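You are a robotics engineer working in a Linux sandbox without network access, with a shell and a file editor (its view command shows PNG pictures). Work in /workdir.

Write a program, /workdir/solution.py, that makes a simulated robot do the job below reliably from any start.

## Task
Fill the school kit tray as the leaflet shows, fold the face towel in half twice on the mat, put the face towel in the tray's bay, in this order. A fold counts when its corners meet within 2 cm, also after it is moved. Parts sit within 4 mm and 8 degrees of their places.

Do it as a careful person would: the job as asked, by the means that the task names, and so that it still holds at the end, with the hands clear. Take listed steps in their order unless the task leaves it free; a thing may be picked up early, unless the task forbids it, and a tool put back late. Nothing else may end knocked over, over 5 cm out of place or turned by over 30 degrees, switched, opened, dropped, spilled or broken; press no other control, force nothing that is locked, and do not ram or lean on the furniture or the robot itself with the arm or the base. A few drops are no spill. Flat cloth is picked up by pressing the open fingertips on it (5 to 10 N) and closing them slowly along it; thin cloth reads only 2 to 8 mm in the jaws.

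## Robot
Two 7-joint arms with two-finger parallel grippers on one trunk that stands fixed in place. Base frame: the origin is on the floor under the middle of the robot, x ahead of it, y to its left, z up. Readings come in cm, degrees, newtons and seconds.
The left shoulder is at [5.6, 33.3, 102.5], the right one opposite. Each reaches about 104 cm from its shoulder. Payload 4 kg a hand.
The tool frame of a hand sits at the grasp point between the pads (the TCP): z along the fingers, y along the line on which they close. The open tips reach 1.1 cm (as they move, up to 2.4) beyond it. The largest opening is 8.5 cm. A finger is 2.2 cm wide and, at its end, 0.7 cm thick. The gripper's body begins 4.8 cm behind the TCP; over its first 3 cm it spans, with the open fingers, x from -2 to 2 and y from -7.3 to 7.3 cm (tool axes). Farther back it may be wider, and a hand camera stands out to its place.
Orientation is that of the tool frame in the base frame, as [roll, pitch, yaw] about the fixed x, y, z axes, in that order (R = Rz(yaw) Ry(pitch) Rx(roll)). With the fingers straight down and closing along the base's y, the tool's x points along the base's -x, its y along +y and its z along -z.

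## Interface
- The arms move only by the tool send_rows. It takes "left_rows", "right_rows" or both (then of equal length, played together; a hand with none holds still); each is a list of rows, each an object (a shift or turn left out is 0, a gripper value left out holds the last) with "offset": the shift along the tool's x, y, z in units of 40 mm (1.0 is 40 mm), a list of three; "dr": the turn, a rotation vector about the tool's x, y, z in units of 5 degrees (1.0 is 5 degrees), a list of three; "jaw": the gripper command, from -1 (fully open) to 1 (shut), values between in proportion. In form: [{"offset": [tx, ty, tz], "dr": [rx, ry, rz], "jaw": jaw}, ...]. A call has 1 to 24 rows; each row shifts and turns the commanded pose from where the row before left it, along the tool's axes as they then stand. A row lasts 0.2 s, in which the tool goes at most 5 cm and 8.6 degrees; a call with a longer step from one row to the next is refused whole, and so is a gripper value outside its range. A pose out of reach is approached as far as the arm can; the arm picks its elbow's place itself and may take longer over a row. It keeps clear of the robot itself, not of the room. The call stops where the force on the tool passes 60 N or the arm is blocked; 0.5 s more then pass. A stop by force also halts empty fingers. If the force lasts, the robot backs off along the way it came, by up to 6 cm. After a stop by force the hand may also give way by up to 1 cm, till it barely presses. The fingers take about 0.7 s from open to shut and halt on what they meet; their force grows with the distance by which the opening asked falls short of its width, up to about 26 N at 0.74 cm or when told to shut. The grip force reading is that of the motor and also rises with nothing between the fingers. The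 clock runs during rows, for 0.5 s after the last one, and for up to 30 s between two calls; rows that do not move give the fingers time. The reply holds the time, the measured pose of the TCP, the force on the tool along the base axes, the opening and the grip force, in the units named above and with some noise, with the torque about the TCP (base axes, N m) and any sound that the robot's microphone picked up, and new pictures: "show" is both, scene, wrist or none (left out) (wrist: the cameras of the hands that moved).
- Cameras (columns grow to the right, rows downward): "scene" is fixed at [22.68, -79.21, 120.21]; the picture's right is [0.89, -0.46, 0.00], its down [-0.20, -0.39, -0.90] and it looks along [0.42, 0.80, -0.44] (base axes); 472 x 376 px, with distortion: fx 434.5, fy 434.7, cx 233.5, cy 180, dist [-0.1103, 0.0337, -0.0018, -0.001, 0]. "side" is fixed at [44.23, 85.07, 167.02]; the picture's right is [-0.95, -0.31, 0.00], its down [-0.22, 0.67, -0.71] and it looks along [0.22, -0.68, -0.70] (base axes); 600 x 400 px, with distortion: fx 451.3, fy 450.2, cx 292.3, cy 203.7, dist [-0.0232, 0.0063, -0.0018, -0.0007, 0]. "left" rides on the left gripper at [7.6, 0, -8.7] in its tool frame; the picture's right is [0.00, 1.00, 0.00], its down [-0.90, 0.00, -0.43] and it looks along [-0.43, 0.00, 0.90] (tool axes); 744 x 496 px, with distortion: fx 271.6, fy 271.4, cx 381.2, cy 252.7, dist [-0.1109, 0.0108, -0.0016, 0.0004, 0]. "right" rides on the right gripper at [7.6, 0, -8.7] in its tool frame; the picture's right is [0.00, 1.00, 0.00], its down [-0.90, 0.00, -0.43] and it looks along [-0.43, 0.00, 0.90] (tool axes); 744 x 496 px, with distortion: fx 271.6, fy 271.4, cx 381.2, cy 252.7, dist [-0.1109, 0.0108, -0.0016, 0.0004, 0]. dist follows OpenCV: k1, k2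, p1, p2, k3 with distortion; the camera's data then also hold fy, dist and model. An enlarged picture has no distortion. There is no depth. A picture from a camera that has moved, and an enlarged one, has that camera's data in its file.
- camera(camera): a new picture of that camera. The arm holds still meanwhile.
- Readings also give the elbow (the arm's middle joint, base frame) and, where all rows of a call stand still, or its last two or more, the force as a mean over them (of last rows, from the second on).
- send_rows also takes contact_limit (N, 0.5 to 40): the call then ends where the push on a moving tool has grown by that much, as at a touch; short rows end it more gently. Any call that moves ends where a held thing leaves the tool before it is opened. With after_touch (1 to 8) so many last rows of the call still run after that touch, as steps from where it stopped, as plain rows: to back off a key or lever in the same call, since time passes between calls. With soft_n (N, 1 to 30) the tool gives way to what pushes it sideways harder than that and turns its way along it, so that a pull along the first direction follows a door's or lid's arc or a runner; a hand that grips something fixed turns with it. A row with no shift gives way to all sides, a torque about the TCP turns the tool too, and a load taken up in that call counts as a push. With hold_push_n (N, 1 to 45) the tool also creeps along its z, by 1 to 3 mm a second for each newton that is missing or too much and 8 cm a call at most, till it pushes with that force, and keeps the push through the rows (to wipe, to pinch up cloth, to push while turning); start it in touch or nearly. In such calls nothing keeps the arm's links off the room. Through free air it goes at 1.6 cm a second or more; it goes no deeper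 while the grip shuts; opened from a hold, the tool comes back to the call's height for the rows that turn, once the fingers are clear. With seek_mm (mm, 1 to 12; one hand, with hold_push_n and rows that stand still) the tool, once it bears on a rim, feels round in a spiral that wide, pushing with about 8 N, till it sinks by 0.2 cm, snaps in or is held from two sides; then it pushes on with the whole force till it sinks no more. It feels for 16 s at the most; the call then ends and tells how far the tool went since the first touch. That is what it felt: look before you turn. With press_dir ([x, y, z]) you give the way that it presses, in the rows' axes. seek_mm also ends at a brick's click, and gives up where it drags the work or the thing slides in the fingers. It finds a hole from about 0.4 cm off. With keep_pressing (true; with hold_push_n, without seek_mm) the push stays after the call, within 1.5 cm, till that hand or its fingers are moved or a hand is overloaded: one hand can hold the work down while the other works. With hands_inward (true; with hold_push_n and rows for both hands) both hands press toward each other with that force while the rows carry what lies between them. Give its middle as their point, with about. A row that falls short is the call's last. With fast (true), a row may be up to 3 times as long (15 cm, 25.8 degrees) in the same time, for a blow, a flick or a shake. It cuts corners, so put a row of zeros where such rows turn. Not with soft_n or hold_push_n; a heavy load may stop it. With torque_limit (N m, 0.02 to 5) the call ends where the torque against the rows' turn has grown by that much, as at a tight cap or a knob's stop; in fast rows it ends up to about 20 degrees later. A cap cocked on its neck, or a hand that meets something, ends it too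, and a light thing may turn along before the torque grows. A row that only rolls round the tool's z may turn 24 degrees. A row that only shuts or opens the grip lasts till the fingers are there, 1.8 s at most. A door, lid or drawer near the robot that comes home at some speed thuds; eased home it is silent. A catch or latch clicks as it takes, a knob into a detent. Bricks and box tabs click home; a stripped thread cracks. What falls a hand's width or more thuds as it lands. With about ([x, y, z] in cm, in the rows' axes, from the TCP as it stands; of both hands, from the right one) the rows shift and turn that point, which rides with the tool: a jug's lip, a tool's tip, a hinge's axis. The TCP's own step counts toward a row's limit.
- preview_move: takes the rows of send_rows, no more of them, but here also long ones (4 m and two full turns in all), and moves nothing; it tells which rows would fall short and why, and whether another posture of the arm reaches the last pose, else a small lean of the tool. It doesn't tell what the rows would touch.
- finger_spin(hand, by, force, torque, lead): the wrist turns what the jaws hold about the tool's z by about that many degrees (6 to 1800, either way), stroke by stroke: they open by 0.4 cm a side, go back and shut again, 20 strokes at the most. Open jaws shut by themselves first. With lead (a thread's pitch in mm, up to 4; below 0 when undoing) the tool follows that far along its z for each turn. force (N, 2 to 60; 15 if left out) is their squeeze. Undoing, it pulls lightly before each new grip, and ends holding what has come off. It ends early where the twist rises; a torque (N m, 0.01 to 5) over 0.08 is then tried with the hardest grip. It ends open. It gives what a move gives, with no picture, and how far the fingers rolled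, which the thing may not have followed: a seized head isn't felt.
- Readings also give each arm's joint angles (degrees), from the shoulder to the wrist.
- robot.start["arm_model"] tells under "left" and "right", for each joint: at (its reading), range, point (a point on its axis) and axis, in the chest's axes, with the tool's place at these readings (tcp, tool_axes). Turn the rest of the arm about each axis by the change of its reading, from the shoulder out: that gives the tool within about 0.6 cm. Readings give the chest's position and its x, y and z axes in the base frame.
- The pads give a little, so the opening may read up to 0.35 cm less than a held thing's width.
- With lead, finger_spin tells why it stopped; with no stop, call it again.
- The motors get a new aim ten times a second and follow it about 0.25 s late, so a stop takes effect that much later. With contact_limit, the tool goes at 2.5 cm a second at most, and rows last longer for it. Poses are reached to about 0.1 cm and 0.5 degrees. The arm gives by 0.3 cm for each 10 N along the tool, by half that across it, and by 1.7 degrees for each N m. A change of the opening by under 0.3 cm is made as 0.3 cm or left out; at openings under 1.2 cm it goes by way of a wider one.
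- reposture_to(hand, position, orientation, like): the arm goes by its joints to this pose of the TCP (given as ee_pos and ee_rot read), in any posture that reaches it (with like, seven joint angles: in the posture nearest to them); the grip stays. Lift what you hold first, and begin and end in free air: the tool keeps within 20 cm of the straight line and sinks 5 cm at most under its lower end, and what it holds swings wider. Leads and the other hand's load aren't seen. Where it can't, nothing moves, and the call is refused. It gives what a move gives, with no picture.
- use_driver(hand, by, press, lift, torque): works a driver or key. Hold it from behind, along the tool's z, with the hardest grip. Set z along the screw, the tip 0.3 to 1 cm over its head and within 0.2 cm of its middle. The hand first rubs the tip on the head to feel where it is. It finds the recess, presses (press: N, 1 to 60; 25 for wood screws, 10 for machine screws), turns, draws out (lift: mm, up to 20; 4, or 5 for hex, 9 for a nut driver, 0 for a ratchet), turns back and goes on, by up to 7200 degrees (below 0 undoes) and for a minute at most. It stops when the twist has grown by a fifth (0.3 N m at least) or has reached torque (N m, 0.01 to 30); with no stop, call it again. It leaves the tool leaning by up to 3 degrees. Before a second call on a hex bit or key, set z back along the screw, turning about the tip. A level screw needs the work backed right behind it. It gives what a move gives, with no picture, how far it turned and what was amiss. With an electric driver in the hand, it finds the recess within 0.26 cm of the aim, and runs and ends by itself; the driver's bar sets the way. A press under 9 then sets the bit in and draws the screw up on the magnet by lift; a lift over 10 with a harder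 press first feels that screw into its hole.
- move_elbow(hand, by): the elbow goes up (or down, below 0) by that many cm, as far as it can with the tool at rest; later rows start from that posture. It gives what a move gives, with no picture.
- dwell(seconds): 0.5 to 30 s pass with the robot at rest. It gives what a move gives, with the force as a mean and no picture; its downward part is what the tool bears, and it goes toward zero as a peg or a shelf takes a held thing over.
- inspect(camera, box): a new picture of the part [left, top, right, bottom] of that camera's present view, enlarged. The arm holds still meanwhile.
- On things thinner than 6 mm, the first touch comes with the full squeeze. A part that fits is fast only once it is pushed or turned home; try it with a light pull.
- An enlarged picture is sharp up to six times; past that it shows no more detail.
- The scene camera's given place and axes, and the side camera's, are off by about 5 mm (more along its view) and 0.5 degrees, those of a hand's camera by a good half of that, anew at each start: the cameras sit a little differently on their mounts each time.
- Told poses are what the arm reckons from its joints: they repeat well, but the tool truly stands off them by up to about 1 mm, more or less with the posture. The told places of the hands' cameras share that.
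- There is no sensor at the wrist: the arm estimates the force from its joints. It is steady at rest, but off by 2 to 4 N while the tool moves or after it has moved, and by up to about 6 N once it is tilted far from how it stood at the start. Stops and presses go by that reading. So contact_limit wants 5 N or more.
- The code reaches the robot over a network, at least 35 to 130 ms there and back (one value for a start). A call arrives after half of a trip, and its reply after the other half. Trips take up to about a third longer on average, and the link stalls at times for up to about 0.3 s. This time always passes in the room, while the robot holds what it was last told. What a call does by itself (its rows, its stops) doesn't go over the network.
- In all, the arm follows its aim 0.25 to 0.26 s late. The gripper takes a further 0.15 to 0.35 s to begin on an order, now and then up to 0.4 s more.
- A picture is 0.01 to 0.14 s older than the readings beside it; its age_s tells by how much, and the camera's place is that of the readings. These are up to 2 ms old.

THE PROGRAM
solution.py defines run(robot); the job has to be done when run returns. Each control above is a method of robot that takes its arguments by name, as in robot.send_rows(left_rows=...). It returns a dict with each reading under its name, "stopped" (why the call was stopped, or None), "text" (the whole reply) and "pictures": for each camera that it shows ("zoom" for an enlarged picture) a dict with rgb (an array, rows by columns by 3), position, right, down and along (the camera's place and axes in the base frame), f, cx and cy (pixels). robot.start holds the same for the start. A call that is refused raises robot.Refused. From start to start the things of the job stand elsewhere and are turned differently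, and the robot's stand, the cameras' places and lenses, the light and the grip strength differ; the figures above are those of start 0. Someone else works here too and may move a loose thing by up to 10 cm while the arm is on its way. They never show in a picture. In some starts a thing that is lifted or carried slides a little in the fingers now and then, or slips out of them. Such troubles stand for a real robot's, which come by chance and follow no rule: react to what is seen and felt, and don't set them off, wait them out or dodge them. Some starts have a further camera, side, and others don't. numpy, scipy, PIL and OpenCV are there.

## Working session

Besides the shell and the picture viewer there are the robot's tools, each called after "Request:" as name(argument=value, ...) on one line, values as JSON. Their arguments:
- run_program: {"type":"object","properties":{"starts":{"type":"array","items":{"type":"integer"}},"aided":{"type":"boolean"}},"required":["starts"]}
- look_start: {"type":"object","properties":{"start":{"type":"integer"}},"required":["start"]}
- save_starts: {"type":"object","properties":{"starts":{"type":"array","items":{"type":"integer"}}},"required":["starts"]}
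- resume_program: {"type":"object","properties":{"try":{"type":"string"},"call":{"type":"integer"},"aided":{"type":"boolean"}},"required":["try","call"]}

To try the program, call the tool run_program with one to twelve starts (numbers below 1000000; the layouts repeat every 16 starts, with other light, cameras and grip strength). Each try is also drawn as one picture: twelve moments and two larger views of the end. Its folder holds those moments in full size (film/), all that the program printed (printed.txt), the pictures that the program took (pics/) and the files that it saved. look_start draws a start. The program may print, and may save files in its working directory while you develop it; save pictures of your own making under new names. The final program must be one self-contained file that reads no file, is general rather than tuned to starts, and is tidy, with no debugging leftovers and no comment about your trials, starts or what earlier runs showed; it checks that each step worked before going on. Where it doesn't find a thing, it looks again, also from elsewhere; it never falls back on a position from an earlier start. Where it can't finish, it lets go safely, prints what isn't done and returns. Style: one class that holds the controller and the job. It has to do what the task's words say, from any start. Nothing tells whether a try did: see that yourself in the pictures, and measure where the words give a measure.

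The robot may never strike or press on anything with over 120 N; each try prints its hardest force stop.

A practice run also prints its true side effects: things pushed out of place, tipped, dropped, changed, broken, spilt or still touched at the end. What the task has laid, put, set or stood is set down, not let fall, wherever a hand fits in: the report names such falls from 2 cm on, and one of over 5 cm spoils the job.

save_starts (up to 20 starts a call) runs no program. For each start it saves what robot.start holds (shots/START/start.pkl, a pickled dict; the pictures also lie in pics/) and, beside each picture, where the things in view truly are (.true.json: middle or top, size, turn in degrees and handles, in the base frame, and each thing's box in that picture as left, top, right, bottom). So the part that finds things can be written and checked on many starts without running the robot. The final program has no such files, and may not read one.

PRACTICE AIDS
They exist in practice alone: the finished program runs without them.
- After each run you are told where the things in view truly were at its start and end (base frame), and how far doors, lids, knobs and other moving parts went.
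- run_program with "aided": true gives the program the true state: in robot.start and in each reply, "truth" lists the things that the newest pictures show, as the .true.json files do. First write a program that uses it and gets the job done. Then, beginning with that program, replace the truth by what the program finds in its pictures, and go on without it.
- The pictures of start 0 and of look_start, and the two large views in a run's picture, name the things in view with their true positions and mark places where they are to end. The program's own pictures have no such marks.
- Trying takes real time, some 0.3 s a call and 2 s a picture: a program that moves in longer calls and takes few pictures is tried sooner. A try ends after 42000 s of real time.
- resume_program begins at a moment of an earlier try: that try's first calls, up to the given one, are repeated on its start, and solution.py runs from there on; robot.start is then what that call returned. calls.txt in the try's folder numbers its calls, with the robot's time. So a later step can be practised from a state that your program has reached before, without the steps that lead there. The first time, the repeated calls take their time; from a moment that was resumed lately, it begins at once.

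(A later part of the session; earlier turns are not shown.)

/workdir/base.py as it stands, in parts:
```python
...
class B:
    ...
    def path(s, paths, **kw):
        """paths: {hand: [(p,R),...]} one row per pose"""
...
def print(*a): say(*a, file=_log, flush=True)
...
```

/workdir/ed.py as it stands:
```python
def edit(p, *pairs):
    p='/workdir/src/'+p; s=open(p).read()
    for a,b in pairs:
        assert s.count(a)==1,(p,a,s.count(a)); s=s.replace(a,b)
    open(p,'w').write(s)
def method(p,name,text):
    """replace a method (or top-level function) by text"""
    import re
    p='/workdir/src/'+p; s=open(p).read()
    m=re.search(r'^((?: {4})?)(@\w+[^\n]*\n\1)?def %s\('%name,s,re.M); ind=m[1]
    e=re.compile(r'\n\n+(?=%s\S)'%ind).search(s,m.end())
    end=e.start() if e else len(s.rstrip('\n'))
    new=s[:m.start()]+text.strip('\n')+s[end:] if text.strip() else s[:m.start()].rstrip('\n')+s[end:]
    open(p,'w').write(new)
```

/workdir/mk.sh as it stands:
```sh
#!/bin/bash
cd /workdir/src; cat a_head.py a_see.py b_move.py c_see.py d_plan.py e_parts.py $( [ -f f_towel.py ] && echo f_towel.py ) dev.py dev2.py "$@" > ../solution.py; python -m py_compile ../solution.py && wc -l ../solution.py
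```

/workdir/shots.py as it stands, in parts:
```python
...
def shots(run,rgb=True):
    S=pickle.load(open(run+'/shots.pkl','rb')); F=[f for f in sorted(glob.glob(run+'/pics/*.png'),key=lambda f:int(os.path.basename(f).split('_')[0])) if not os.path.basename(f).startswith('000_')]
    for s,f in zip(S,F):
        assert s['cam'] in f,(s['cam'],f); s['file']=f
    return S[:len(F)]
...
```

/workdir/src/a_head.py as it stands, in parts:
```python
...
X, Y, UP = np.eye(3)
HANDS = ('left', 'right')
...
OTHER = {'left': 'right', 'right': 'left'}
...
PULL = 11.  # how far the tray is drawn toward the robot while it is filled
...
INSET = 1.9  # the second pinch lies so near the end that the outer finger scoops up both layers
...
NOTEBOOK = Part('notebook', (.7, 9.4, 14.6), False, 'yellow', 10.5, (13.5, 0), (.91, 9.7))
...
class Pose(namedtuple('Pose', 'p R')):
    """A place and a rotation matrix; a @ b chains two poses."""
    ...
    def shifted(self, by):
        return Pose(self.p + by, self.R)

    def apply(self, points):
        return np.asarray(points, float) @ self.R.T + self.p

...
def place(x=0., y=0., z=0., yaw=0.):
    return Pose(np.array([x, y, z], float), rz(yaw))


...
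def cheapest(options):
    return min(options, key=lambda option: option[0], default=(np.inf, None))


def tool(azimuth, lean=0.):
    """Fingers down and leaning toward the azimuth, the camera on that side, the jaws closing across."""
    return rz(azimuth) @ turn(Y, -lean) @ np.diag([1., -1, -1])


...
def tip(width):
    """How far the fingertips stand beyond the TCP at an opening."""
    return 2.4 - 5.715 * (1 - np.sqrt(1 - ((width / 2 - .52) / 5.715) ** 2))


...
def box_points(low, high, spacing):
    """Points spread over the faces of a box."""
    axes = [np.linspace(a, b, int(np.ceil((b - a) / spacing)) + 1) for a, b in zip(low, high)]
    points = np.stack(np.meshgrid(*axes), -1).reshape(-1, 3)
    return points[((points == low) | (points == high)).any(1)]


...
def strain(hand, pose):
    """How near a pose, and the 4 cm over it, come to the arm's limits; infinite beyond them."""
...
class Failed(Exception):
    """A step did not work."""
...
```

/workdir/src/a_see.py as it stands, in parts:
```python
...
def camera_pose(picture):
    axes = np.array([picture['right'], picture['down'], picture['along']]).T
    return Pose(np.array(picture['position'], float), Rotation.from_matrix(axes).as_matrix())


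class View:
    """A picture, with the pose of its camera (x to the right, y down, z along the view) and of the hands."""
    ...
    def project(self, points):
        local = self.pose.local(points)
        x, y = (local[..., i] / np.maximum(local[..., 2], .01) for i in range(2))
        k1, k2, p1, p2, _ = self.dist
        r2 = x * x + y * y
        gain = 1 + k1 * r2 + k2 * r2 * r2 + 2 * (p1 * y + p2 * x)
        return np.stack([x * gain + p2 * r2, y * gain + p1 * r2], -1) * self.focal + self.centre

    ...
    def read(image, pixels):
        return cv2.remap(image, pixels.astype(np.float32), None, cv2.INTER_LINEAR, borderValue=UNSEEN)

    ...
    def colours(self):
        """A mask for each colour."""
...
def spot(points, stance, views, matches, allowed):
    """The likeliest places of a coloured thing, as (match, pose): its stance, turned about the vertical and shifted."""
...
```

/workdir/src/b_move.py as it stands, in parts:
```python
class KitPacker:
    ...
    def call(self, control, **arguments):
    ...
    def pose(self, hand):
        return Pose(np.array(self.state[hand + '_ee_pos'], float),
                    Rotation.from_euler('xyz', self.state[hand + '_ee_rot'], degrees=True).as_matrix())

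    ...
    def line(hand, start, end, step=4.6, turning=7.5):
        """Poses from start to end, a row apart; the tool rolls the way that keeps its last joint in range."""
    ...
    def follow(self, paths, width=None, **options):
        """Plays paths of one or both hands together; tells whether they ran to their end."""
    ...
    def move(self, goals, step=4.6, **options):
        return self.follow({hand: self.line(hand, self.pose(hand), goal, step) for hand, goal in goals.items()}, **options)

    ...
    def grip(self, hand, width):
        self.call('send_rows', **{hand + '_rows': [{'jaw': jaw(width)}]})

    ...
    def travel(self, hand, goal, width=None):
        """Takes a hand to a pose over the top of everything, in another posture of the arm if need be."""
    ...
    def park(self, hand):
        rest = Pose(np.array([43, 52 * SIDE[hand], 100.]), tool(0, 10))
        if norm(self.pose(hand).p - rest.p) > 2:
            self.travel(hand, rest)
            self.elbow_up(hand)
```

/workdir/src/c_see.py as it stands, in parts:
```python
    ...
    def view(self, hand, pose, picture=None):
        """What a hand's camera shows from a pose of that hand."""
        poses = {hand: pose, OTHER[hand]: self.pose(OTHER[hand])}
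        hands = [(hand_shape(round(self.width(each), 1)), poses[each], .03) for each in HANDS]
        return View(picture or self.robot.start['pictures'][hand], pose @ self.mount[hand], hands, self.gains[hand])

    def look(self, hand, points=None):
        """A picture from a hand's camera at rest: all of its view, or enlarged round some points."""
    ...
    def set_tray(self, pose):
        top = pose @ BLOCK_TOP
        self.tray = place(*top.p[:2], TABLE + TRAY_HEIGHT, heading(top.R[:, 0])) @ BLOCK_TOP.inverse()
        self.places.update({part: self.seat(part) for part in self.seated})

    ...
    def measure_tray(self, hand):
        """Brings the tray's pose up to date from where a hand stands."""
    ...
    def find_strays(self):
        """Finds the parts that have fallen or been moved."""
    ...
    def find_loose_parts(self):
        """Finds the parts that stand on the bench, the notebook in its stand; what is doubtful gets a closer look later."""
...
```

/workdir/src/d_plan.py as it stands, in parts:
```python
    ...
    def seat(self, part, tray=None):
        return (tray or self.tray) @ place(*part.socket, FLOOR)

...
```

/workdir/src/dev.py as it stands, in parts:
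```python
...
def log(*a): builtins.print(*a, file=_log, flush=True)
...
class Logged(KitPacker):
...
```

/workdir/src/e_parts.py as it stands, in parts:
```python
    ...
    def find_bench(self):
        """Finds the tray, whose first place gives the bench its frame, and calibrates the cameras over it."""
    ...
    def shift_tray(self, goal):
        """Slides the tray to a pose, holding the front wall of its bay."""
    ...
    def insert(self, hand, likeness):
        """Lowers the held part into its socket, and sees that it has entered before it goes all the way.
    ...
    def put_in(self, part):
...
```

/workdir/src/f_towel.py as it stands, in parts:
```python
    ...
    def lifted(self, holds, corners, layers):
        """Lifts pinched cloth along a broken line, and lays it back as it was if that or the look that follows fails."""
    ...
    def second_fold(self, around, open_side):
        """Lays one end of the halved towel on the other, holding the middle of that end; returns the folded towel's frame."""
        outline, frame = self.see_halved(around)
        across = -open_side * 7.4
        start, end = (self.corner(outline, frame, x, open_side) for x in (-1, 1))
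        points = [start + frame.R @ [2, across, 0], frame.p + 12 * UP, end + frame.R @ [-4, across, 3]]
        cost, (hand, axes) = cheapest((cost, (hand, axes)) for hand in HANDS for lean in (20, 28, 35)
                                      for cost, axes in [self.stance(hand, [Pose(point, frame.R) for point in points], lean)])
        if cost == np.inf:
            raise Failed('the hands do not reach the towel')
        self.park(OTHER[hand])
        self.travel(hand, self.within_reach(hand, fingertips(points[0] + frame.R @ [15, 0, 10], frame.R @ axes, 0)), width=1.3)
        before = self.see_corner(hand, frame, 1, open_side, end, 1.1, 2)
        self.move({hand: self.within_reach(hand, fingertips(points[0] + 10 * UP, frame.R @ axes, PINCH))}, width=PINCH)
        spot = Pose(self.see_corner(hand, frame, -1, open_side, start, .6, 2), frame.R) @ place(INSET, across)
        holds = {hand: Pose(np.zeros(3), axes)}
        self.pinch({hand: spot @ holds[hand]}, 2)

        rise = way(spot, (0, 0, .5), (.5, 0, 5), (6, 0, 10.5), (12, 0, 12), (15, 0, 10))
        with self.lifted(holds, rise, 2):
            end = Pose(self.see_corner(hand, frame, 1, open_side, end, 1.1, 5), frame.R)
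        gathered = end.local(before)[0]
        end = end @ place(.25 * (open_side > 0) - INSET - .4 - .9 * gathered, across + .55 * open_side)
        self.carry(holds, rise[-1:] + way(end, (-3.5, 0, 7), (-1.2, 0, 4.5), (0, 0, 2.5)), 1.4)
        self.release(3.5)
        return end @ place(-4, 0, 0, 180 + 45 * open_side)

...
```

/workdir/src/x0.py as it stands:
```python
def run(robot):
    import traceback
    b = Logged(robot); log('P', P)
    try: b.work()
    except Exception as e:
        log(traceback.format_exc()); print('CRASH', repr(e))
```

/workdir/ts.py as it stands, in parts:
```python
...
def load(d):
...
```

View /workdir/v/m.png

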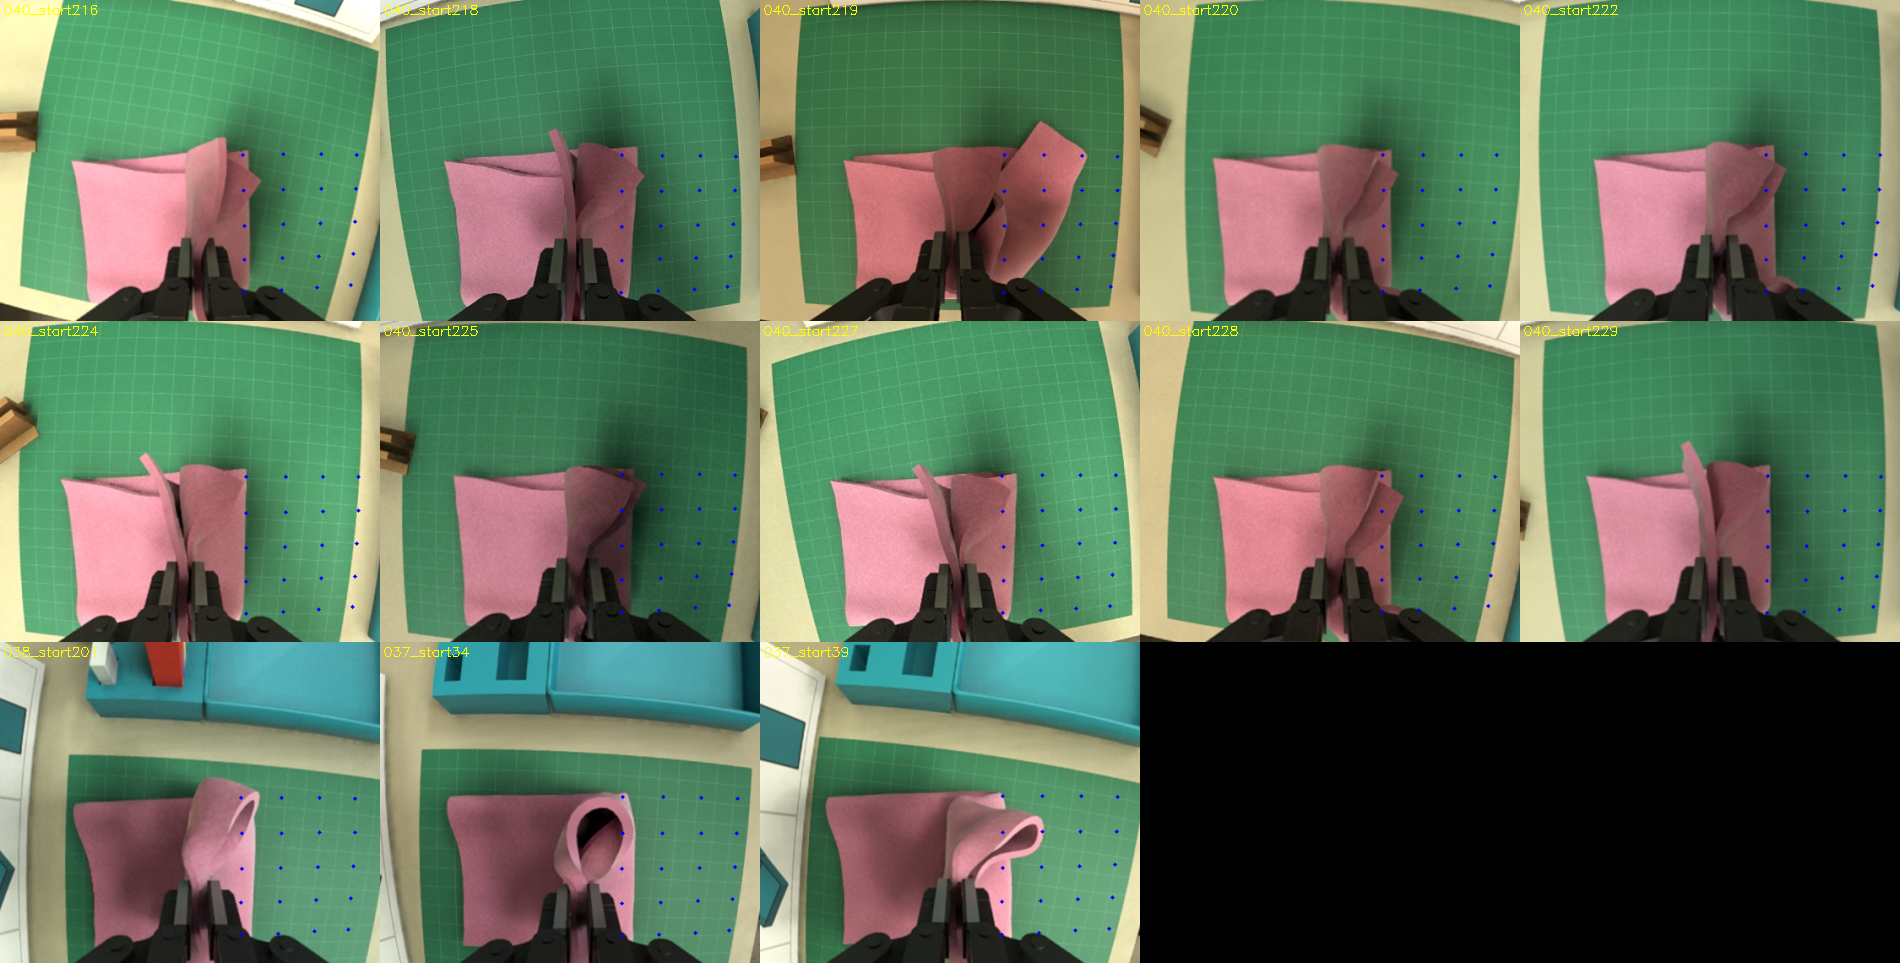

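```bash
cd /workdir; cat > /tmp/e.py <<'EOF'
import sys; sys.path.insert(0,'/workdir')
from ed import *
edit('f_towel.py',("for hand in HANDS for lean in (20, 28, 35)","for hand in HANDS for lean in (10, 20, 28, 35)"),
("""        with self.lifted(holds, rise, 2):
""","""        with self.lifted(holds, rise, 2):
            view, behind = self.look(hand), spot.apply(box_points((0, -7, .4), (5, 7, .5), 1.))
            if view.read(view.colours['pink'].astype(np.float32), view.project(behind)[None]).mean() > .1:
                raise Failed('a layer of the towel has stayed behind')
"""),
("- INSET - .4 - .9 * gathered, across + .55 * open_side)","- INSET - .25 - .9 * gathered, across + .4 * open_side)"))
EOF
python /tmp/e.py; ./mk.sh x0.py; ls runs/040_start222 runs/040_start222/film; cat ts4.py; python - <<'EOF'
import pickle,numpy as np
S=pickle.load(open('/workdir/runs/040_start222/shots.pkl','rb'))
for t in S[-1]['truth']: print({k:v for k,v in t.items() if k not in('box',)})
EOF
```

```text
1862 ../solution.py
runs/040_start222:
calls.txt
film
film.png
log.txt
pics
printed.txt
shots.pkl
solution.py

runs/040_start222/film:
00_0s.png
01_27s.png
02_56s.png
03_96s.png
04_124s.png
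05_157s.png
06_199s.png
07_254s.png
08_320s.png
09_446s.png
10_555s.png
11_651s.png
from ts import *
# per run: fold 1 offsets, corners after fold 2, after the slide, and at the end (in the folded towel's axes)
rows=[]
for d in dirs(sys.argv[1:]):
    try: L=open(d+'/log.txt').read().split('\n')
    except FileNotFoundError: continue
    T=[(m[1],np.array(ast.literal_eval(m[2])),i) for i,l in enumerate(L) for m in [re.match(r'TOWEL (\S+) (\[\[.*\]\])',l)] if m]
    last=lambda tag:[t for t in T if t[0]==tag]
    if not last('seen1.8'): continue
    C0=last('seen0.5')[-1][1]; C1=last('seen1.0')[-1][1]; C2=last('seen1.8')[0][1]
    edges=[(i,(i+1)%4) for i in range(4) if np.linalg.norm(C1[i]-C1[(i+1)%4])>20]
    mv=max(edges,key=lambda e:C1[list(e),2].sum()); rest=[k for k in range(4) if k not in mv]; m2=np.linalg.norm(C2-C1,axis=1)
    t0,t1=sorted(mv,key=lambda k:m2[k]); b3,b2=sorted(rest,key=lambda k:m2[k])
    ex=u((C1[b3]-C1[b2])[:2]); ey=np.array([-ex[1],ex[0]]); ey*=np.sign(ey@(C0[b3]-C0[t0])[:2]); R=np.c_[ex,ey]; hand=np.sign(np.linalg.det(R))
    f1=['%s%s'%(c[t0]-c[b3],c[t1]-c[b2]) for t in last('seen1.0') for c in [t[1][:,:2]@R]]; seq=[]
    for _,C,i in last('seen1.8'):
        k=re.search(r'cloth \[\s*(\S+)\s+(\S+).* yaw (\S+)',L[i-1]); mid=np.array([float(k[1]),float(k[2])])
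        dg=np.median(C[:,:2],0)-mid; a=np.degrees(np.arctan2(dg[1],dg[0]))-45*hand; y=float(k[3]); a=np.radians(a+((y-a+45)%90-45))
        F=np.array([[np.cos(a),-np.sin(a)*hand],[np.sin(a),np.cos(a)*hand]]); c=(C[[t0,t1,b2,b3],:2]-C[b3,:2])@F
        seq.append(('%s%s%s %.1f'%(*c[:3],spread(C)),c[:3].ravel(),spread(C)))
    P=next((eval(l[2:]) for l in L if l.startswith('P ')),{}); st=int(d.split('start')[1])
    print(d[5:8],'%3d L%-2d'%(st,st%16),*['%s=%g'%(k,P.get(k,np.nan)) for k in sys.argv[1:] if not k[0].isdigit()],'f1',*f1[-1:],'n%d'%len(f1),'| f2',seq[0][0],'| %.1f |'%seq[-2][2] if len(seq)>2 else '|',seq[-1][0],'w',*[l.split()[-1] for l in L if l.startswith(('CLAMP','LAYERS')) and len(l.split())==2][:-1])
    rows.append((hand,np.r_[seq[0][1],seq[-1][1]]))
for h in (-1,1):
    A=np.array([r for k,r in rows if k==h])
    if len(A): print('hand',h,len(A),'median',np.median(A,0),'sd',A.std(0))
{'name': 'crayon box', 'centre': [78.3, -20.1, 78.1], 'size': [6.1, 2.3, 9.5], 'yaw': 90.0, 'tilt': 0, 'foot_top_z': [73.4, 82.9]}
{'name': 'yellow squared notebook', 'centre': [84.4, -25.7, 80.7], 'size': [9.4, 14.6, 0.7], 'yaw': -90.0, 'tilt': 86, 'foot_top_z': [73.4, 88.0]}
{'name': 'eraser', 'centre': [83.6, -18.2, 76.2], 'size': [2.2, 1.3, 5.6], 'yaw': -90.0, 'tilt': 0, 'foot_top_z': [73.4, 79.0]}
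{'name': 'pencil tube', 'centre': [78.4, -28.0, 78.4], 'size': [3.6, 3.6, 10.0], 'yaw': -130.0, 'tilt': 0, 'foot_top_z': [73.4, 83.4]}
{'name': 'glue stick', 'centre': [78.4, -33.1, 77.6], 'size': [2.0, 2.0, 8.5], 'yaw': -54.0, 'tilt': 0, 'foot_top_z': [73.4, 81.9]}
{'name': 'highlighter', 'centre': [83.6, -33.4, 77.9], 'size': [1.6, 1.6, 9.0], 'yaw': -34.0, 'tilt': 0, 'foot_top_z': [73.4, 82.4]}
{'name': 'face towel', 'centre': [65.7, -26.8, 74.6], 'corners': [[73.7, -19.6, 73.8], [58.2, -19.3, 74.3], [58.3, -33.8, 76.3], [72.2, -33.8, 74.5]], 'top_z': 76.5, 'own_corners': [[58.2, -19.3, 74.3], [58.2, -19.2, 75.2], [59.6, -19.2, 75.9], [59.1, -19.5, 73.8]], 'lies_open': 0.27}
{'name': 'mat', 'top': [71.6, 5.5, 73.0], 'size': [36.0, 34.0], 'yaw': -90.0}
{'name': "tray's bay", 'top': [65.5, -25.9, 73.4], 'size': [19.2, 19.2], 'yaw': -90.0}
{'name': 'kit tray', 'centre': [70.5, -25.9, 74.7], 'size': [20.0, 30.0, 3.5], 'yaw': -90.0, 'tilt': 0, 'foot_top_z': [73.0, 76.5]}
```

```bash
cd /workdir; cat > tlean.py <<'EOF'
import pickle,glob,sys,numpy as np
for d in sorted(sum([glob.glob('runs/%s_start*'%r) for r in sys.argv[1:]],[])):
    try:S=pickle.load(open(d+'/shots.pkl','rb'))
    except: continue
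    K={}; out=[]; last=None; began=False; n=0
    for s in S:
        T={t['name']:t for t in s['truth'] or []}; K.update(T)
        if s['tag']=='check seat': began=True
        nb=T.get('yellow squared notebook'); tr=T.get('kit tray')
        if began and nb and tr:
            a=np.radians(tr['yaw']+90); 
            if np.cos(a)<0: a+=np.pi
            R=np.array([[np.cos(a),-np.sin(a)],[np.sin(a),np.cos(a)]]); o=(np.array(nb['centre'][:2])-tr['centre'][:2])@R-[13.5,0]
            if nb['tilt']!=last: out.append('%d:%s t%d (%.1f,%.1f)'%(s['n'],s['tag'][:12],nb['tilt'],*o)); last=nb['tilt']
    print(d[5:],' | '.join(out), '|| end (%.2f,%.2f)'%tuple(o) if out else '')
EOF
python tlean.py 038 040
```

```text
038_start200 138:check seat t90 (0.0,0.1) || end (0.00,0.30)
038_start201 63:check seat t90 (0.0,0.2) | 278:shift t86 (0.4,0.1) || end (0.43,0.07)
038_start202 668:check seat t90 (0.1,-0.1) || end (-0.10,0.00)
038_start203 77:check seat t90 (0.0,-0.1) || end (-0.10,0.00)
038_start204 92:check seat t90 (0.0,0.1) | 165:recover t86 (0.4,0.1) | 482:shift t90 (-0.1,0.1) || end (0.00,0.10)
038_start205 77:check seat t90 (0.0,0.2) || end (-0.10,0.10)
038_start206 77:check seat t90 (-0.1,0.2) | 293:shift t86 (0.4,0.2) || end (0.40,0.20)
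038_start207 89:check seat t90 (-0.1,0.1) | 302:shift t86 (0.4,0.1) || end (0.40,0.10)
038_start208 77:check seat t90 (0.0,0.1) || end (-0.10,0.10)
038_start209 129:check seat t90 (-0.1,0.0) || end (-0.10,-0.03)
038_start210 71:check seat t90 (0.1,-0.1) | 380:shift t86 (0.4,-0.1) || end (0.43,-0.07)
038_start214 62:check seat t90 (0.1,0.1) || end (-0.06,0.14)
040_start216 79:check seat t90 (0.0,0.1) || end (-0.10,0.20)
040_start218 81:check seat t90 (-0.0,0.2) || end (-0.10,0.30)
040_start219 79:check seat t90 (0.0,0.0) || end (-0.10,0.00)
040_start220 82:check seat t90 (-0.1,0.2) || end (-0.10,0.10)
040_start222 79:check seat t90 (-0.0,0.0) | 302:shift t86 (0.4,0.2) || end (0.40,0.20)
040_start224 79:check seat t90 (-0.1,0.1) || end (-0.10,0.10)
040_start225 95:check seat t90 (0.0,0.0) || end (-0.10,0.00)
040_start226 64:check seat t90 (-0.1,0.0) | 324:shift t86 (0.4,0.1) || end (0.43,0.07)
040_start227 81:check seat t90 (0.0,0.1) | 284:shift t86 (0.4,0.1) || end (0.40,0.10)
040_start228 83:check seat t90 (-0.1,-0.0) || end (-0.10,0.20)
040_start229 82:check seat t90 (-0.1,-0.0) | 325:shift t86 (0.4,0.2) || end (0.40,0.20)
040_start231 76:check seat t90 (0.1,0.1) | 109:check seat t94 (-0.4,0.1) | 256:shift t90 (-0.1,0.1) || end (-0.06,0.14)
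```

```bash
cd /workdir; awk '/== shift/{c++} c==2' runs/040_start222/log.txt | head -42 | cut -c1-200; grep -n "picture zoom shift" runs/040_start22[679]/log.txt runs/038_start20[167]/log.txt | awk -F: '{print $1,$3}' | tr '\n' ';' | sed 's/runs.//g; s/.log.txt//g; s/ picture zoom shift//g'; cat src/x3.py
```

```text
== shift real 1531
291 t472 send 18 L [ 43.39  52.07 100.09] F [-0.7, -1.1, -0.1] w 8.53 0.0 q [6, 14, 47, 104, -20, 60, 48] 
      err [0.39 0.07 0.09] [-0.  -0.1 -0.1]
292 t475 send 12 R [ 44.78 -26.14  90.86] F [2.0, 0.9, 1.1] w 2.67 0.1 q [9, 21, -2, 108, 1, 51, 79] 
      err [-0.01 -0.16  0.08] [0.   0.2  0.13]
294 picture zoom shift
      fit support 0.87 [ 0.04 -0.01  0.02] [-0.02  0.    0.09] 0.2s
   tray [ 59.63 -26.1   73.  ] yaw -0.2 tilt 0.0 err [ 0.03 -0.08] -0.2
295 t479 send 11 R [ 44.84 -26.06  79.81] F [1.5, -0.9, -0.9] w 2.67 0.0 q [10, 34, 0, 115, 0, 32, 79] 
      err [ 0.01 -0.02  0.03] [0.   0.3  0.03]
296 t481 send 1 R [ 44.86 -26.11  76.86] F [2.0, -0.6, 0.7] w 2.67 0.0 q [10, 37, 0, 116, 1, 26, 79] 
      err [ 0.03 -0.07  0.08] [-0.2  -0.2   0.03]
297 t482 send 1 R [ 44.84 -26.11  76.87] F [1.5, 0.2, 0.5] w 0.41 25.0 q [10, 37, 0, 116, 1, 26, 79] 
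298 t486 send 16 R [ 55.7  -25.98  76.7 ] F [-3.3, 0.2, -0.2] w 0.41 24.6 q [8, 46, 0, 94, 0, 40, 82] 
      err [-0.1   0.15 -0.08] [ 0.2   0.3  -0.03]
   tray [ 70.6  -26.09  73.  ] yaw 0.1 tilt 0.0 err [ 0.1  -0.21] 0.1
299 t487 send 1 R [ 55.85 -26.04  76.69] F [0.4, 0.1, -0.7] w 2.59 0.2 q [8, 46, 0, 94, 0, 40, 82] 
300 t490 send 13 R [ 55.89 -26.17  90.84] F [1.8, -0.6, -1.1] w 2.59 0.0 q [6, 34, -2, 86, 1, 60, 82] 
      err [ 0.09 -0.04  0.06] [ 0.2   0.3  -0.03]
302 picture zoom shift
      fit support 0.82 [-0.08  0.19  0.04] [-0.01 -0.01 -0.1 ] 0.2s
   tray [ 70.52 -25.88  73.  ] yaw 0.0 tilt 0.0 err [0.02 0.01] 0.0
== see towel real 1609
303 t496 send 17 R [ 43.06 -52.   100.05] F [1.5, 1.0, -2.0] w 2.59 0.1 q [-12, 12, 23, 104, -12, 57, 40] 
      err [0.06 0.   0.05] [-0.2  -0.1  -0.03]
304 t500 send 16 L [55.5   5.37 98.01] F [-0.9, -0.3, 0.1] w 8.53 0.1 q [65, 27, 39, 96, -4, 38, -30] 
      err [-0.03 -0.    0.01] [-0.18  0.2  -0.02]
306 picture left see towel
   cloth [74.48  2.71 73.  ] yaw 1.4 tilt 0.0 [31.5  30.81]
TOWEL seen0.5 [[58.0, 17.8, 73.3], [59.2, -12.4, 73.4], [89.6, -11.8, 73.3], [88.4, 18.4, 73.6]] 73.6 1.0 spread 43.3
307 t506 send 19 L [58.43 17.65 84.22] F [0.1, 1.0, 0.1] w 4.51 0.1 q [8, 42, -4, 85, -9, 51, 83] 
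      err [0.08 0.06 0.04] [ 0.2  -0.09 -0.2 ]
308 t511 send 19 R [ 59.64 -12.14  84.21] F [1.1, 0.6, -1.0] w 4.48 0.1 q [12, 45, -6, 79, -6, 54, 78] 
      err [0.03 0.05 0.03] [ 0.1  -0.1   0.06]
310 picture left corner
   CORNER left -1 1.0 vs expected [-0.19 -0.1   0.  ] vs truth (0, array([ 0.16, -0.19]))
312 picture right corner
   CORNER right -1 -1.0 vs expected [-0.35  0.02  0.  ] vs truth (1, array([0.07, 0.09]))
313 t514 send 2 L [59.84 16.31 78.8 ] F [-1.8, -0.5, -0.8] w 4.51 0.0 q [10, 49, -4, 83, -9, 46, 82] 
313 t514 send 2 R [ 60.84 -10.87  78.82] F [2.0, 1.1, 0.0] w 4.48 0.1 q [13, 52, -7, 77, -6, 49, 79] 
      err [ 0.03 -0.04  0.07] [ 0.29  0.21 -0.14]
      err [0.02 0.05 0.09] [ 0.1  0.  -0. ]
040_start226 26;040_start226 34;040_start226 316;040_start226 324;040_start227 26;040_start227 34;040_start227 276;040_start227 284;040_start229 26;040_start229 34;040_start229 317;040_start229 325;038_start201 26;038_start201 34;038_start201 270;038_start201 278;038_start206 26;038_start206 34;038_start206 285;038_start206 293;038_start207 26;038_start207 34;038_start207 294;038_start207 302;def run(robot):
    import traceback
    b = Logged(robot)
    try:
        b.find_bench(); b.fill_tray()
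        for h in HANDS: b.park(h)
    except Exception as e:
        log(traceback.format_exc()); print('ERROR', repr(e))
    print('seated', len(b.seated), 'calls', b.n, 'sim', b.state['time'], 'real', round(time.time() - b.t0))
```

```bash
cd /workdir; cat > src/x10.py <<'EOF'
def run(robot):
    import traceback
    b = Logged(robot)
    def tilt():
        pic = robot.start['pictures']['scene']; c = View(pic, camera_pose(pic), []).project(b.seat(NOTEBOOK).p + 7 * UP); c = np.clip(c, [62, 50], [409, 325])
        b.call('inspect', camera='scene', box=[int(x) for x in np.r_[c - [62, 50], c + [62, 50]]])
        return b.known['yellow squared notebook']['tilt']
    def shift(goal, v):
        self = b
        def wall(tray, side): return tray @ Pose(np.array([-14.8, 0, 1.4 + tip(0)]), tool(90 * side))
        _, (hand, side) = cheapest((strain(hand, wall(self.tray, side)) + strain(hand, wall(goal, side)), (hand, side)) for hand in HANDS for side in (-1, 1))
        self.park(OTHER[hand])
        self.travel(hand, wall(self.tray, side).shifted(14 * UP), width=2.6)
        self.measure_tray(hand)
        self.travel(hand, wall(self.tray, side).shifted(3 * UP))
        self.move({hand: wall(self.tray, side)}, contact_limit=12)
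        self.grip(hand, 0); t1 = tilt()
        here, there = self.pose(hand), wall(goal, side)
        if v == 'A': path = self.line(hand, here, there, .7, 1.5)
        if v == 'C': path = self.line(hand, here, there, .25, 1.5)
        if v == 'B':
            fine = self.line(hand, here, there, .01, 1.5)
            path = [fine[int(t * (len(fine) - 1))] for t in (1 - np.cos(np.linspace(0, np.pi, 25)[1:])) / 2]
        self.follow({hand: path}); t2 = tilt()
        self.set_tray(goal); self.grip(hand, 2.6); t3 = tilt()
        print(v, '+' if goal is b.bench else '-', t1, t2, t3, end=' | ')
    try:
        b.find_bench(); b.find_loose_parts(); b.shift_tray(b.bench @ place(-PULL)); b.find_strays(); b.put_in(NOTEBOOK)
        print(tilt(), end=' | ')
        for k, v in enumerate('CCBBCCBBAAA'):
            shift(b.bench @ place(-PULL) if k % 2 else b.bench, v)
    except Exception as e:
        log(traceback.format_exc()); print('ERROR', repr(e))
EOF
./mk.sh x10.py
```

```text
1889 ../solution.py
```

Request:
run_program(starts=[222,226,227,229,201,206,207,210], aided=true)

```text
start 222: the program ran to its end; ended at 378 s after 221 calls; force stops 0; side effects: none; picture: runs/041_start222/film.png
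truly, at the start (base frame, cm): crayon box middle [57.0, 25.9, 77.7], turned -162.0 degrees; yellow squared notebook middle [79.3, 32.8, 80.6], turned -64.0 degrees; eraser middle [73.0, 45.2, 75.8], turned -72.0 degrees; pencil tube middle [63.9, 51.0, 78.0], turned -29.0 degrees; glue stick middle [66.5, 29.3, 77.2], turned -67.0 degrees; highlighter middle [66.7, 40.0, 77.5], turned -84.0 degrees; face towel middle [74.3, 2.7, 73.3], its own corners [[58.0, 17.8, 73.3], [59.2, -12.4, 73.4], [89.6, -11.8, 73.3], [88.4, 18.4, 73.6]], 100% lying open; mat top [71.6, 5.5, 73.0], turned -90.0 degrees; tray's bay top [65.6, -26.0, 73.4], turned -90.0 degrees; tall riser middle [18.0, 90.5, 79.0], turned 0.0 degrees
truly, at the end (base frame, cm): crayon box middle [57.0, 25.9, 77.7], turned -162.0 degrees; yellow squared notebook middle [84.1, -25.9, 80.7], turned -90.0 degrees; eraser middle [73.0, 45.2, 75.8], turned -72.0 degrees; pencil tube middle [63.9, 51.0, 78.0], turned -29.0 degrees; glue stick middle [66.5, 29.3, 77.2], turned -67.0 degrees; highlighter middle [66.7, 40.0, 77.5], turned -84.0 degrees; face towel middle [74.3, 2.7, 73.3], its own corners [[58.0, 17.8, 73.3], [59.2, -12.4, 73.4], [89.6, -11.8, 73.3], [88.4, 18.4, 73.6]], 100% lying open; mat top [71.6, 5.5, 73.0], turned -90.0 degrees; tray's bay top [65.7, -26.0, 73.4], turned -90.0 degrees; kit tray middle [70.7, -26.0, 74.7], turned -90.0 degrees
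truly, parts that move: left steel cupboard door turns from 0 (shut) to 105 (open) degrees: 0 at the start, 0 to 0 on the way, 0 at the end
90 | C + 90 90 90 | C - 90 90 90 | B + 90 90 90 | B - 90 90 90 | C + 90 90 90 | C - 90 90 90 | B + 90 90 90 | B - 90 90 90 | A + 90 90 90 | A - 90 90 90 | A + 90 86 90 |

start 226: the program ran to its end; ended at 331 s after 197 calls; force stops 0; side effects: none; picture: runs/041_start226/film.png
truly, at the start (base frame, cm): crayon box middle [32.7, 72.0, 77.7], turned 179.0 degrees; yellow squared notebook middle [51.5, 68.9, 80.6], turned -42.0 degrees; eraser middle [28.1, 68.3, 75.8], turned -66.0 degrees; pencil tube middle [36.0, 51.7, 78.0], turned -53.0 degrees; glue stick middle [25.9, 58.4, 77.2], turned -82.0 degrees; highlighter middle [30.2, 62.4, 77.5], turned -19.0 degrees; face towel middle [55.1, 44.1, 73.3], its own corners [[32.9, 43.3, 73.3], [55.1, 22.8, 73.4], [76.1, 44.7, 73.3], [53.8, 64.8, 74.0]], 100% lying open; mat top [57.4, 43.9, 73.0], turned -45.0 degrees; tray's bay top [75.4, 17.4, 73.4], turned -45.0 degrees
truly, at the end (base frame, cm): crayon box middle [32.7, 72.0, 77.7], turned 179.0 degrees; yellow squared notebook middle [88.3, 30.0, 80.7], turned -45.0 degrees; eraser middle [28.1, 68.3, 75.8], turned -66.0 degrees; pencil tube middle [36.0, 51.7, 78.0], turned -53.0 degrees; glue stick middle [25.9, 58.4, 77.2], turned -82.0 degrees; highlighter middle [30.2, 62.4, 77.5], turned -19.0 degrees; face towel middle [55.1, 44.1, 73.3], its own corners [[32.9, 43.3, 73.3], [55.1, 22.8, 73.4], [76.1, 44.7, 73.3], [53.8, 64.8, 74.0]], 100% lying open; mat top [57.4, 43.9, 73.0], turned -45.0 degrees; tray's bay top [75.3, 17.0, 73.4], turned -45.0 degrees; kit tray middle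 [78.9, 20.6, 74.7], turned -45.0 degrees
90 | C + 90 90 90 | C - 90 90 90 | B + 90 90 90 | B - 90 90 90 | C + 90 90 90 | C - 90 90 90 | B + 90 90 90 | B - 90 90 90 | A + 90 86 90 | A - 90 92 90 | A + 90 90 90 |

start 227: the program ran to its end; ended at 367 s after 214 calls; force stops 0; side effects: none; picture: runs/041_start227/film.png
truly, at the start (base frame, cm): crayon box middle [65.9, 22.9, 77.7], turned -142.0 degrees; yellow squared notebook middle [84.7, 19.8, 80.6], turned -121.0 degrees; eraser middle [76.1, 23.3, 75.8], turned -97.0 degrees; pencil tube middle [64.7, 15.3, 78.0], turned -20.0 degrees; glue stick middle [67.1, 31.4, 77.2], turned -101.0 degrees; highlighter middle [55.4, 26.0, 77.5], turned -110.0 degrees; face towel middle [72.0, -6.9, 73.3], its own corners [[58.3, 10.6, 73.3], [54.7, -19.4, 73.4], [84.8, -23.7, 73.3], [88.4, 6.3, 73.6]], 100% lying open; mat top [71.6, -4.5, 73.0], turned -90.0 degrees; tray's bay top [65.6, -36.0, 73.4], turned -90.0 degrees; tall riser middle [18.0, 80.5, 79.0], turned 0.0 degrees; purple notebook pack middle [17.5, 88.5, 83.9], turned 0.0 degrees; kit tray middle [70.6, -36.0, 74.7], turned -90.0 degrees; blue notebook pack middle [17.5, 94.5, 83.9], turned 0.0 degrees; tall riser middle [4.0, 80.5, 79.0], turned 0.0 degrees; green notebook pack middle [17.5, 100.5, 83.9], turned 0.0 degrees
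truly, at the end (base frame, cm): crayon box middle [65.9, 22.9, 77.7], turned -142.0 degrees; yellow squared notebook middle [84.1, -35.6, 80.7], turned -90.0 degrees; eraser middle [76.1, 23.3, 75.8], turned -97.0 degrees; pencil tube middle [64.7, 15.3, 78.0], turned -20.0 degrees; glue stick middle [67.1, 31.4, 77.2], turned -101.0 degrees; highlighter middle [55.4, 26.0, 77.5], turned -110.0 degrees; face towel middle [72.0, -6.9, 73.3], its own corners [[58.3, 10.6, 73.3], [54.7, -19.4, 73.4], [84.8, -23.7, 73.3], [88.4, 6.3, 73.6]], 100% lying open; mat top [71.6, -4.5, 73.0], turned -90.0 degrees; tray's bay top [65.7, -35.9, 73.4], turned -90.0 degrees; kit tray middle [70.7, -35.9, 74.7], turned -90.0 degrees; tall riser middle [18.0, 80.5, 79.0], turned 0.0 degrees
truly, parts that move: left steel cupboard door turns from 0 (shut) to 105 (open) degrees: 0 at the start, 0 to 0 on the way, 0 at the end
90 | C + 90 90 90 | C - 90 90 90 | B + 90 90 90 | B - 90 90 90 | C + 90 90 90 | C - 90 90 90 | B + 90 86 86 | B - 86 90 90 | A + 90 86 86 | A - 86 90 90 | A + 90 90 90 |

start 229: the program ran to its end; ended at 386 s after 215 calls; force stops 0; side effects: none; picture: runs/041_start229/film.png
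truly, at the start (base frame, cm): crayon box middle [75.2, 49.1, 77.7], turned -162.0 degrees; yellow squared notebook middle [70.4, 36.2, 80.6], turned -109.0 degrees; eraser middle [61.9, 45.5, 75.8], turned -98.0 degrees; pencil tube middle [59.9, 54.2, 78.0], turned 66.0 degrees; glue stick middle [66.1, 44.6, 77.2], turned -92.0 degrees; highlighter middle [69.6, 49.3, 77.5], turned -86.0 degrees; face towel middle [71.3, 8.2, 73.3], its own corners [[55.7, 24.0, 73.3], [55.6, -6.3, 73.4], [86.0, -6.9, 73.3], [86.0, 23.3, 73.6]], 100% lying open; mat top [71.6, 10.5, 73.0], turned -90.0 degrees; tray's bay top [65.6, -21.0, 73.4], turned -90.0 degrees; notebook stand middle [70.4, 36.2, 74.6], turned -109.0 degrees; kit tray middle [70.6, -21.0, 74.7], turned -90.0 degrees
truly, at the end (base frame, cm): crayon box middle [75.2, 49.1, 77.7], turned -162.0 degrees; yellow squared notebook middle [84.4, -21.0, 80.7], turned -90.0 degrees; eraser middle [61.9, 45.5, 75.8], turned -98.0 degrees; pencil tube middle [59.9, 54.2, 78.0], turned 66.0 degrees; glue stick middle [66.1, 44.6, 77.2], turned -92.0 degrees; highlighter middle [69.6, 49.3, 77.5], turned -86.0 degrees; face towel middle [71.3, 8.2, 73.3], its own corners [[55.7, 24.0, 73.3], [55.6, -6.3, 73.4], [86.0, -6.9, 73.3], [86.0, 23.3, 73.6]], 100% lying open; mat top [71.6, 10.5, 73.0], turned -90.0 degrees; tray's bay top [66.0, -21.2, 73.4], turned -90.0 degrees; kit tray middle [71.0, -21.2, 74.7], turned -90.0 degrees; notebook stand middle [70.4, 36.2, 74.6], turned -109.0 degrees
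truly, parts that move: left steel cupboard door turns from 0 (shut) to 105 (open) degrees: 0 at the start, 0 to 0 on the way, 0 at the end
90 | C + 90 90 90 | C - 90 90 90 | B + 90 90 90 | B - 90 90 90 | C + 90 90 90 | C - 86 90 90 | B + 90 90 90 | B - 90 90 90 | A + 90 86 86 | A - 86 90 90 | A + 90 90 90 |

start 201: the program ran to its end; ended at 335 s after 199 calls; force stops 0; side effects: none; picture: runs/041_start201/film.png
truly, at the start (base frame, cm): crayon box middle [29.1, 71.6, 77.7], turned -64.0 degrees; yellow squared notebook middle [47.2, 74.9, 80.6], turned -84.0 degrees; eraser middle [25.5, 65.9, 75.8], turned -77.0 degrees; pencil tube middle [42.6, 63.5, 78.0], turned 87.0 degrees; glue stick middle [34.9, 58.6, 77.2], turned -74.0 degrees; highlighter middle [22.2, 62.5, 77.5], turned -50.0 degrees; face towel middle [60.6, 45.9, 73.3], its own corners [[38.5, 44.1, 73.3], [61.5, 24.6, 73.4], [81.6, 47.3, 73.3], [58.6, 66.9, 73.6]], 100% lying open; mat top [57.4, 43.9, 73.0], turned -45.0 degrees; tray's bay top [75.4, 17.4, 73.4], turned -45.0 degrees; notebook stand middle [47.2, 74.9, 74.6], turned -84.0 degrees
truly, at the end (base frame, cm): crayon box middle [29.1, 71.6, 77.7], turned -64.0 degrees; yellow squared notebook middle [88.5, 30.4, 80.7], turned -45.0 degrees; eraser middle [25.5, 65.9, 75.8], turned -77.0 degrees; pencil tube middle [42.6, 63.5, 78.0], turned 87.0 degrees; glue stick middle [34.9, 58.6, 77.2], turned -74.0 degrees; highlighter middle [22.2, 62.5, 77.5], turned -50.0 degrees; face towel middle [60.6, 45.9, 73.3], its own corners [[38.5, 44.1, 73.3], [61.5, 24.6, 73.4], [81.6, 47.3, 73.3], [58.6, 66.9, 73.6]], 100% lying open; mat top [57.4, 43.9, 73.0], turned -45.0 degrees; tray's bay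 top [75.4, 17.4, 73.4], turned -45.0 degrees; kit tray middle [79.0, 20.9, 74.7], turned -45.0 degrees
90 | C + 90 90 90 | C - 90 90 90 | B + 90 86 86 | B - 86 94 94 | C + 90 90 90 | C - 90 90 90 | B + 90 90 90 | B - 90 90 90 | A + 90 90 90 | A - 86 90 90 | A + 90 90 90 |

start 206: the program ran to its end; ended at 372 s after 212 calls; force stops 0; side effects: none; picture: runs/041_start206/film.png
truly, at the start (base frame, cm): crayon box middle [57.0, 25.9, 77.7], turned -162.0 degrees; yellow squared notebook middle [79.3, 32.8, 80.6], turned -64.0 degrees; eraser middle [73.0, 45.2, 75.8], turned -72.0 degrees; pencil tube middle [63.9, 51.0, 78.0], turned -29.0 degrees; glue stick middle [66.5, 29.3, 77.2], turned -67.0 degrees; highlighter middle [66.7, 40.0, 77.5], turned -84.0 degrees; face towel middle [74.3, 2.7, 73.3], its own corners [[58.0, 17.8, 73.3], [59.2, -12.4, 73.4], [89.6, -11.8, 73.3], [88.4, 18.4, 73.6]], 100% lying open; mat top [71.6, 5.5, 73.0], turned -90.0 degrees; tray's bay top [65.6, -26.0, 73.4], turned -90.0 degrees; kit tray middle [70.6, -26.0, 74.7], turned -90.0 degrees; notebook stand middle [79.3, 32.8, 74.6], turned -64.0 degrees
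truly, at the end (base frame, cm): crayon box middle [57.0, 25.9, 77.7], turned -162.0 degrees; yellow squared notebook middle [84.1, -25.9, 80.7], turned -90.0 degrees; eraser middle [73.0, 45.2, 75.8], turned -72.0 degrees; pencil tube middle [63.9, 51.0, 78.0], turned -29.0 degrees; glue stick middle [66.5, 29.3, 77.2], turned -67.0 degrees; highlighter middle [66.7, 40.0, 77.5], turned -84.0 degrees; face towel middle [74.3, 2.7, 73.3], its own corners [[58.0, 17.8, 73.3], [59.2, -12.4, 73.4], [89.6, -11.8, 73.3], [88.4, 18.4, 73.6]], 100% lying open; mat top [71.6, 5.5, 73.0], turned -90.0 degrees; tray's bay top [65.7, -25.9, 73.4], turned -90.0 degrees; kit tray middle [70.7, -25.9, 74.7], turned -90.0 degrees
truly, parts that move: left steel cupboard door turns from 0 (shut) to 105 (open) degrees: 0 at the start, 0 to 0 on the way, 0 at the end
90 | C + 90 90 90 | C - 90 90 90 | B + 90 90 90 | B - 90 90 90 | C + 90 90 90 | C - 90 90 90 | B + 90 90 90 | B - 90 90 90 | A + 90 90 90 | A - 90 90 90 | A + 90 90 90 |

start 207: the program ran to its end; ended at 395 s after 221 calls; force stops 0; side effects: none; picture: runs/041_start207/film.png
truly, at the start (base frame, cm): crayon box middle [63.8, 20.9, 77.7], turned -89.0 degrees; yellow squared notebook middle [72.1, 29.7, 80.6], turned -86.0 degrees; eraser middle [56.1, 22.9, 75.8], turned -94.0 degrees; pencil tube middle [72.7, 39.7, 78.0], turned -176.0 degrees; glue stick middle [62.4, 30.4, 77.2], turned -57.0 degrees; highlighter middle [67.0, 26.9, 77.5], turned -105.0 degrees; face towel middle [73.0, 3.7, 73.3], its own corners [[56.8, 18.5, 73.3], [58.3, -11.5, 73.4], [88.6, -10.5, 73.3], [86.3, 19.6, 73.6]], 100% lying open; mat top [71.6, 0.5, 73.0], turned -90.0 degrees; tray's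 bay top [65.6, -31.0, 73.4], turned -90.0 degrees; kit tray middle [70.6, -31.0, 74.7], turned -90.0 degrees; notebook stand middle [72.1, 29.7, 74.6], turned -86.0 degrees
truly, at the end (base frame, cm): crayon box middle [63.8, 20.9, 77.7], turned -89.0 degrees; yellow squared notebook middle [84.5, -31.3, 80.7], turned -90.0 degrees; eraser middle [56.1, 22.9, 75.8], turned -94.0 degrees; pencil tube middle [72.7, 39.7, 78.0], turned -176.0 degrees; glue stick middle [62.4, 30.4, 77.2], turned -57.0 degrees; highlighter middle [67.0, 26.9, 77.5], turned -105.0 degrees; face towel middle [73.0, 3.7, 73.3], its own corners [[56.8, 18.5, 73.3], [58.3, -11.5, 73.4], [88.6, -10.5, 73.3], [86.3, 19.6, 73.6]], 100% lying open; mat top [71.6, 0.5, 73.0], turned -90.0 degrees; tray's bay top [65.6, -31.3, 73.4], turned -90.0 degrees; kit tray middle [70.6, -31.3, 74.7], turned -90.0 degrees; notebook stand middle [72.1, 29.7, 74.6], turned -85.0 degrees
truly, parts that move: left steel cupboard door turns from 0 (shut) to 105 (open) degrees: 0 at the start, 0 to 0 on the way, 0 at the end
90 | C + 90 90 90 | C - 90 90 90 | B + 90 86 86 | B - 90 90 90 | C + 90 90 90 | C - 90 90 90 | B + 90 90 90 | B - 90 90 90 | A + 90 90 90 | A - 90 94 94 | A + 94 86 86 |

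start 210: the program ran to its end; ended at 376 s after 213 calls; force stops 0; side effects: none; picture: runs/041_start210/film.png
truly, at the start (base frame, cm): crayon box middle [32.7, 72.0, 77.7], turned 179.0 degrees; yellow squared notebook middle [51.5, 68.9, 80.6], turned -42.0 degrees; eraser middle [28.1, 68.3, 75.8], turned -66.0 degrees; pencil tube middle [36.0, 51.7, 78.0], turned -53.0 degrees; glue stick middle [25.9, 58.4, 77.2], turned -82.0 degrees; highlighter middle [30.2, 62.4, 77.5], turned -19.0 degrees; face towel middle [55.0, 44.2, 73.3], its own corners [[32.9, 43.4, 73.3], [55.1, 22.8, 73.4], [76.1, 44.8, 73.3], [53.8, 64.8, 74.0]], 100% lying open; mat top [57.3, 43.9, 73.0], turned -45.0 degrees; tray's bay top [75.4, 17.4, 73.4], turned -45.0 degrees; notebook stand middle [51.5, 68.9, 74.6], turned -42.0 degrees
truly, at the end (base frame, cm): crayon box middle [32.7, 72.0, 77.7], turned 179.0 degrees; yellow squared notebook middle [88.6, 30.2, 80.7], turned -45.0 degrees; eraser middle [28.1, 68.3, 75.8], turned -66.0 degrees; pencil tube middle [36.0, 51.7, 78.0], turned -53.0 degrees; glue stick middle [25.9, 58.4, 77.2], turned -82.0 degrees; highlighter middle [30.2, 62.4, 77.5], turned -19.0 degrees; face towel middle [55.0, 44.2, 73.3], its own corners [[32.9, 43.4, 73.3], [55.1, 22.8, 73.4], [76.1, 44.8, 73.3], [53.8, 64.9, 74.0]], 100% lying open; mat top [57.3, 43.9, 73.0], turned -45.0 degrees; tray's bay top [75.5, 17.2, 73.4], turned -45.0 degrees; kit tray middle [79.1, 20.7, 74.7], turned -45.0 degrees
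90 | [unwind] C + 90 90 90 | C - 90 90 90 | B + 90 90 90 | B - 86 90 90 | C + 90 90 90 | C - 86 90 90 | B + 90 90 90 | B - 88 90 90 | A + 90 90 90 | A - 90 93 93 | A + 90 90 90 |
```

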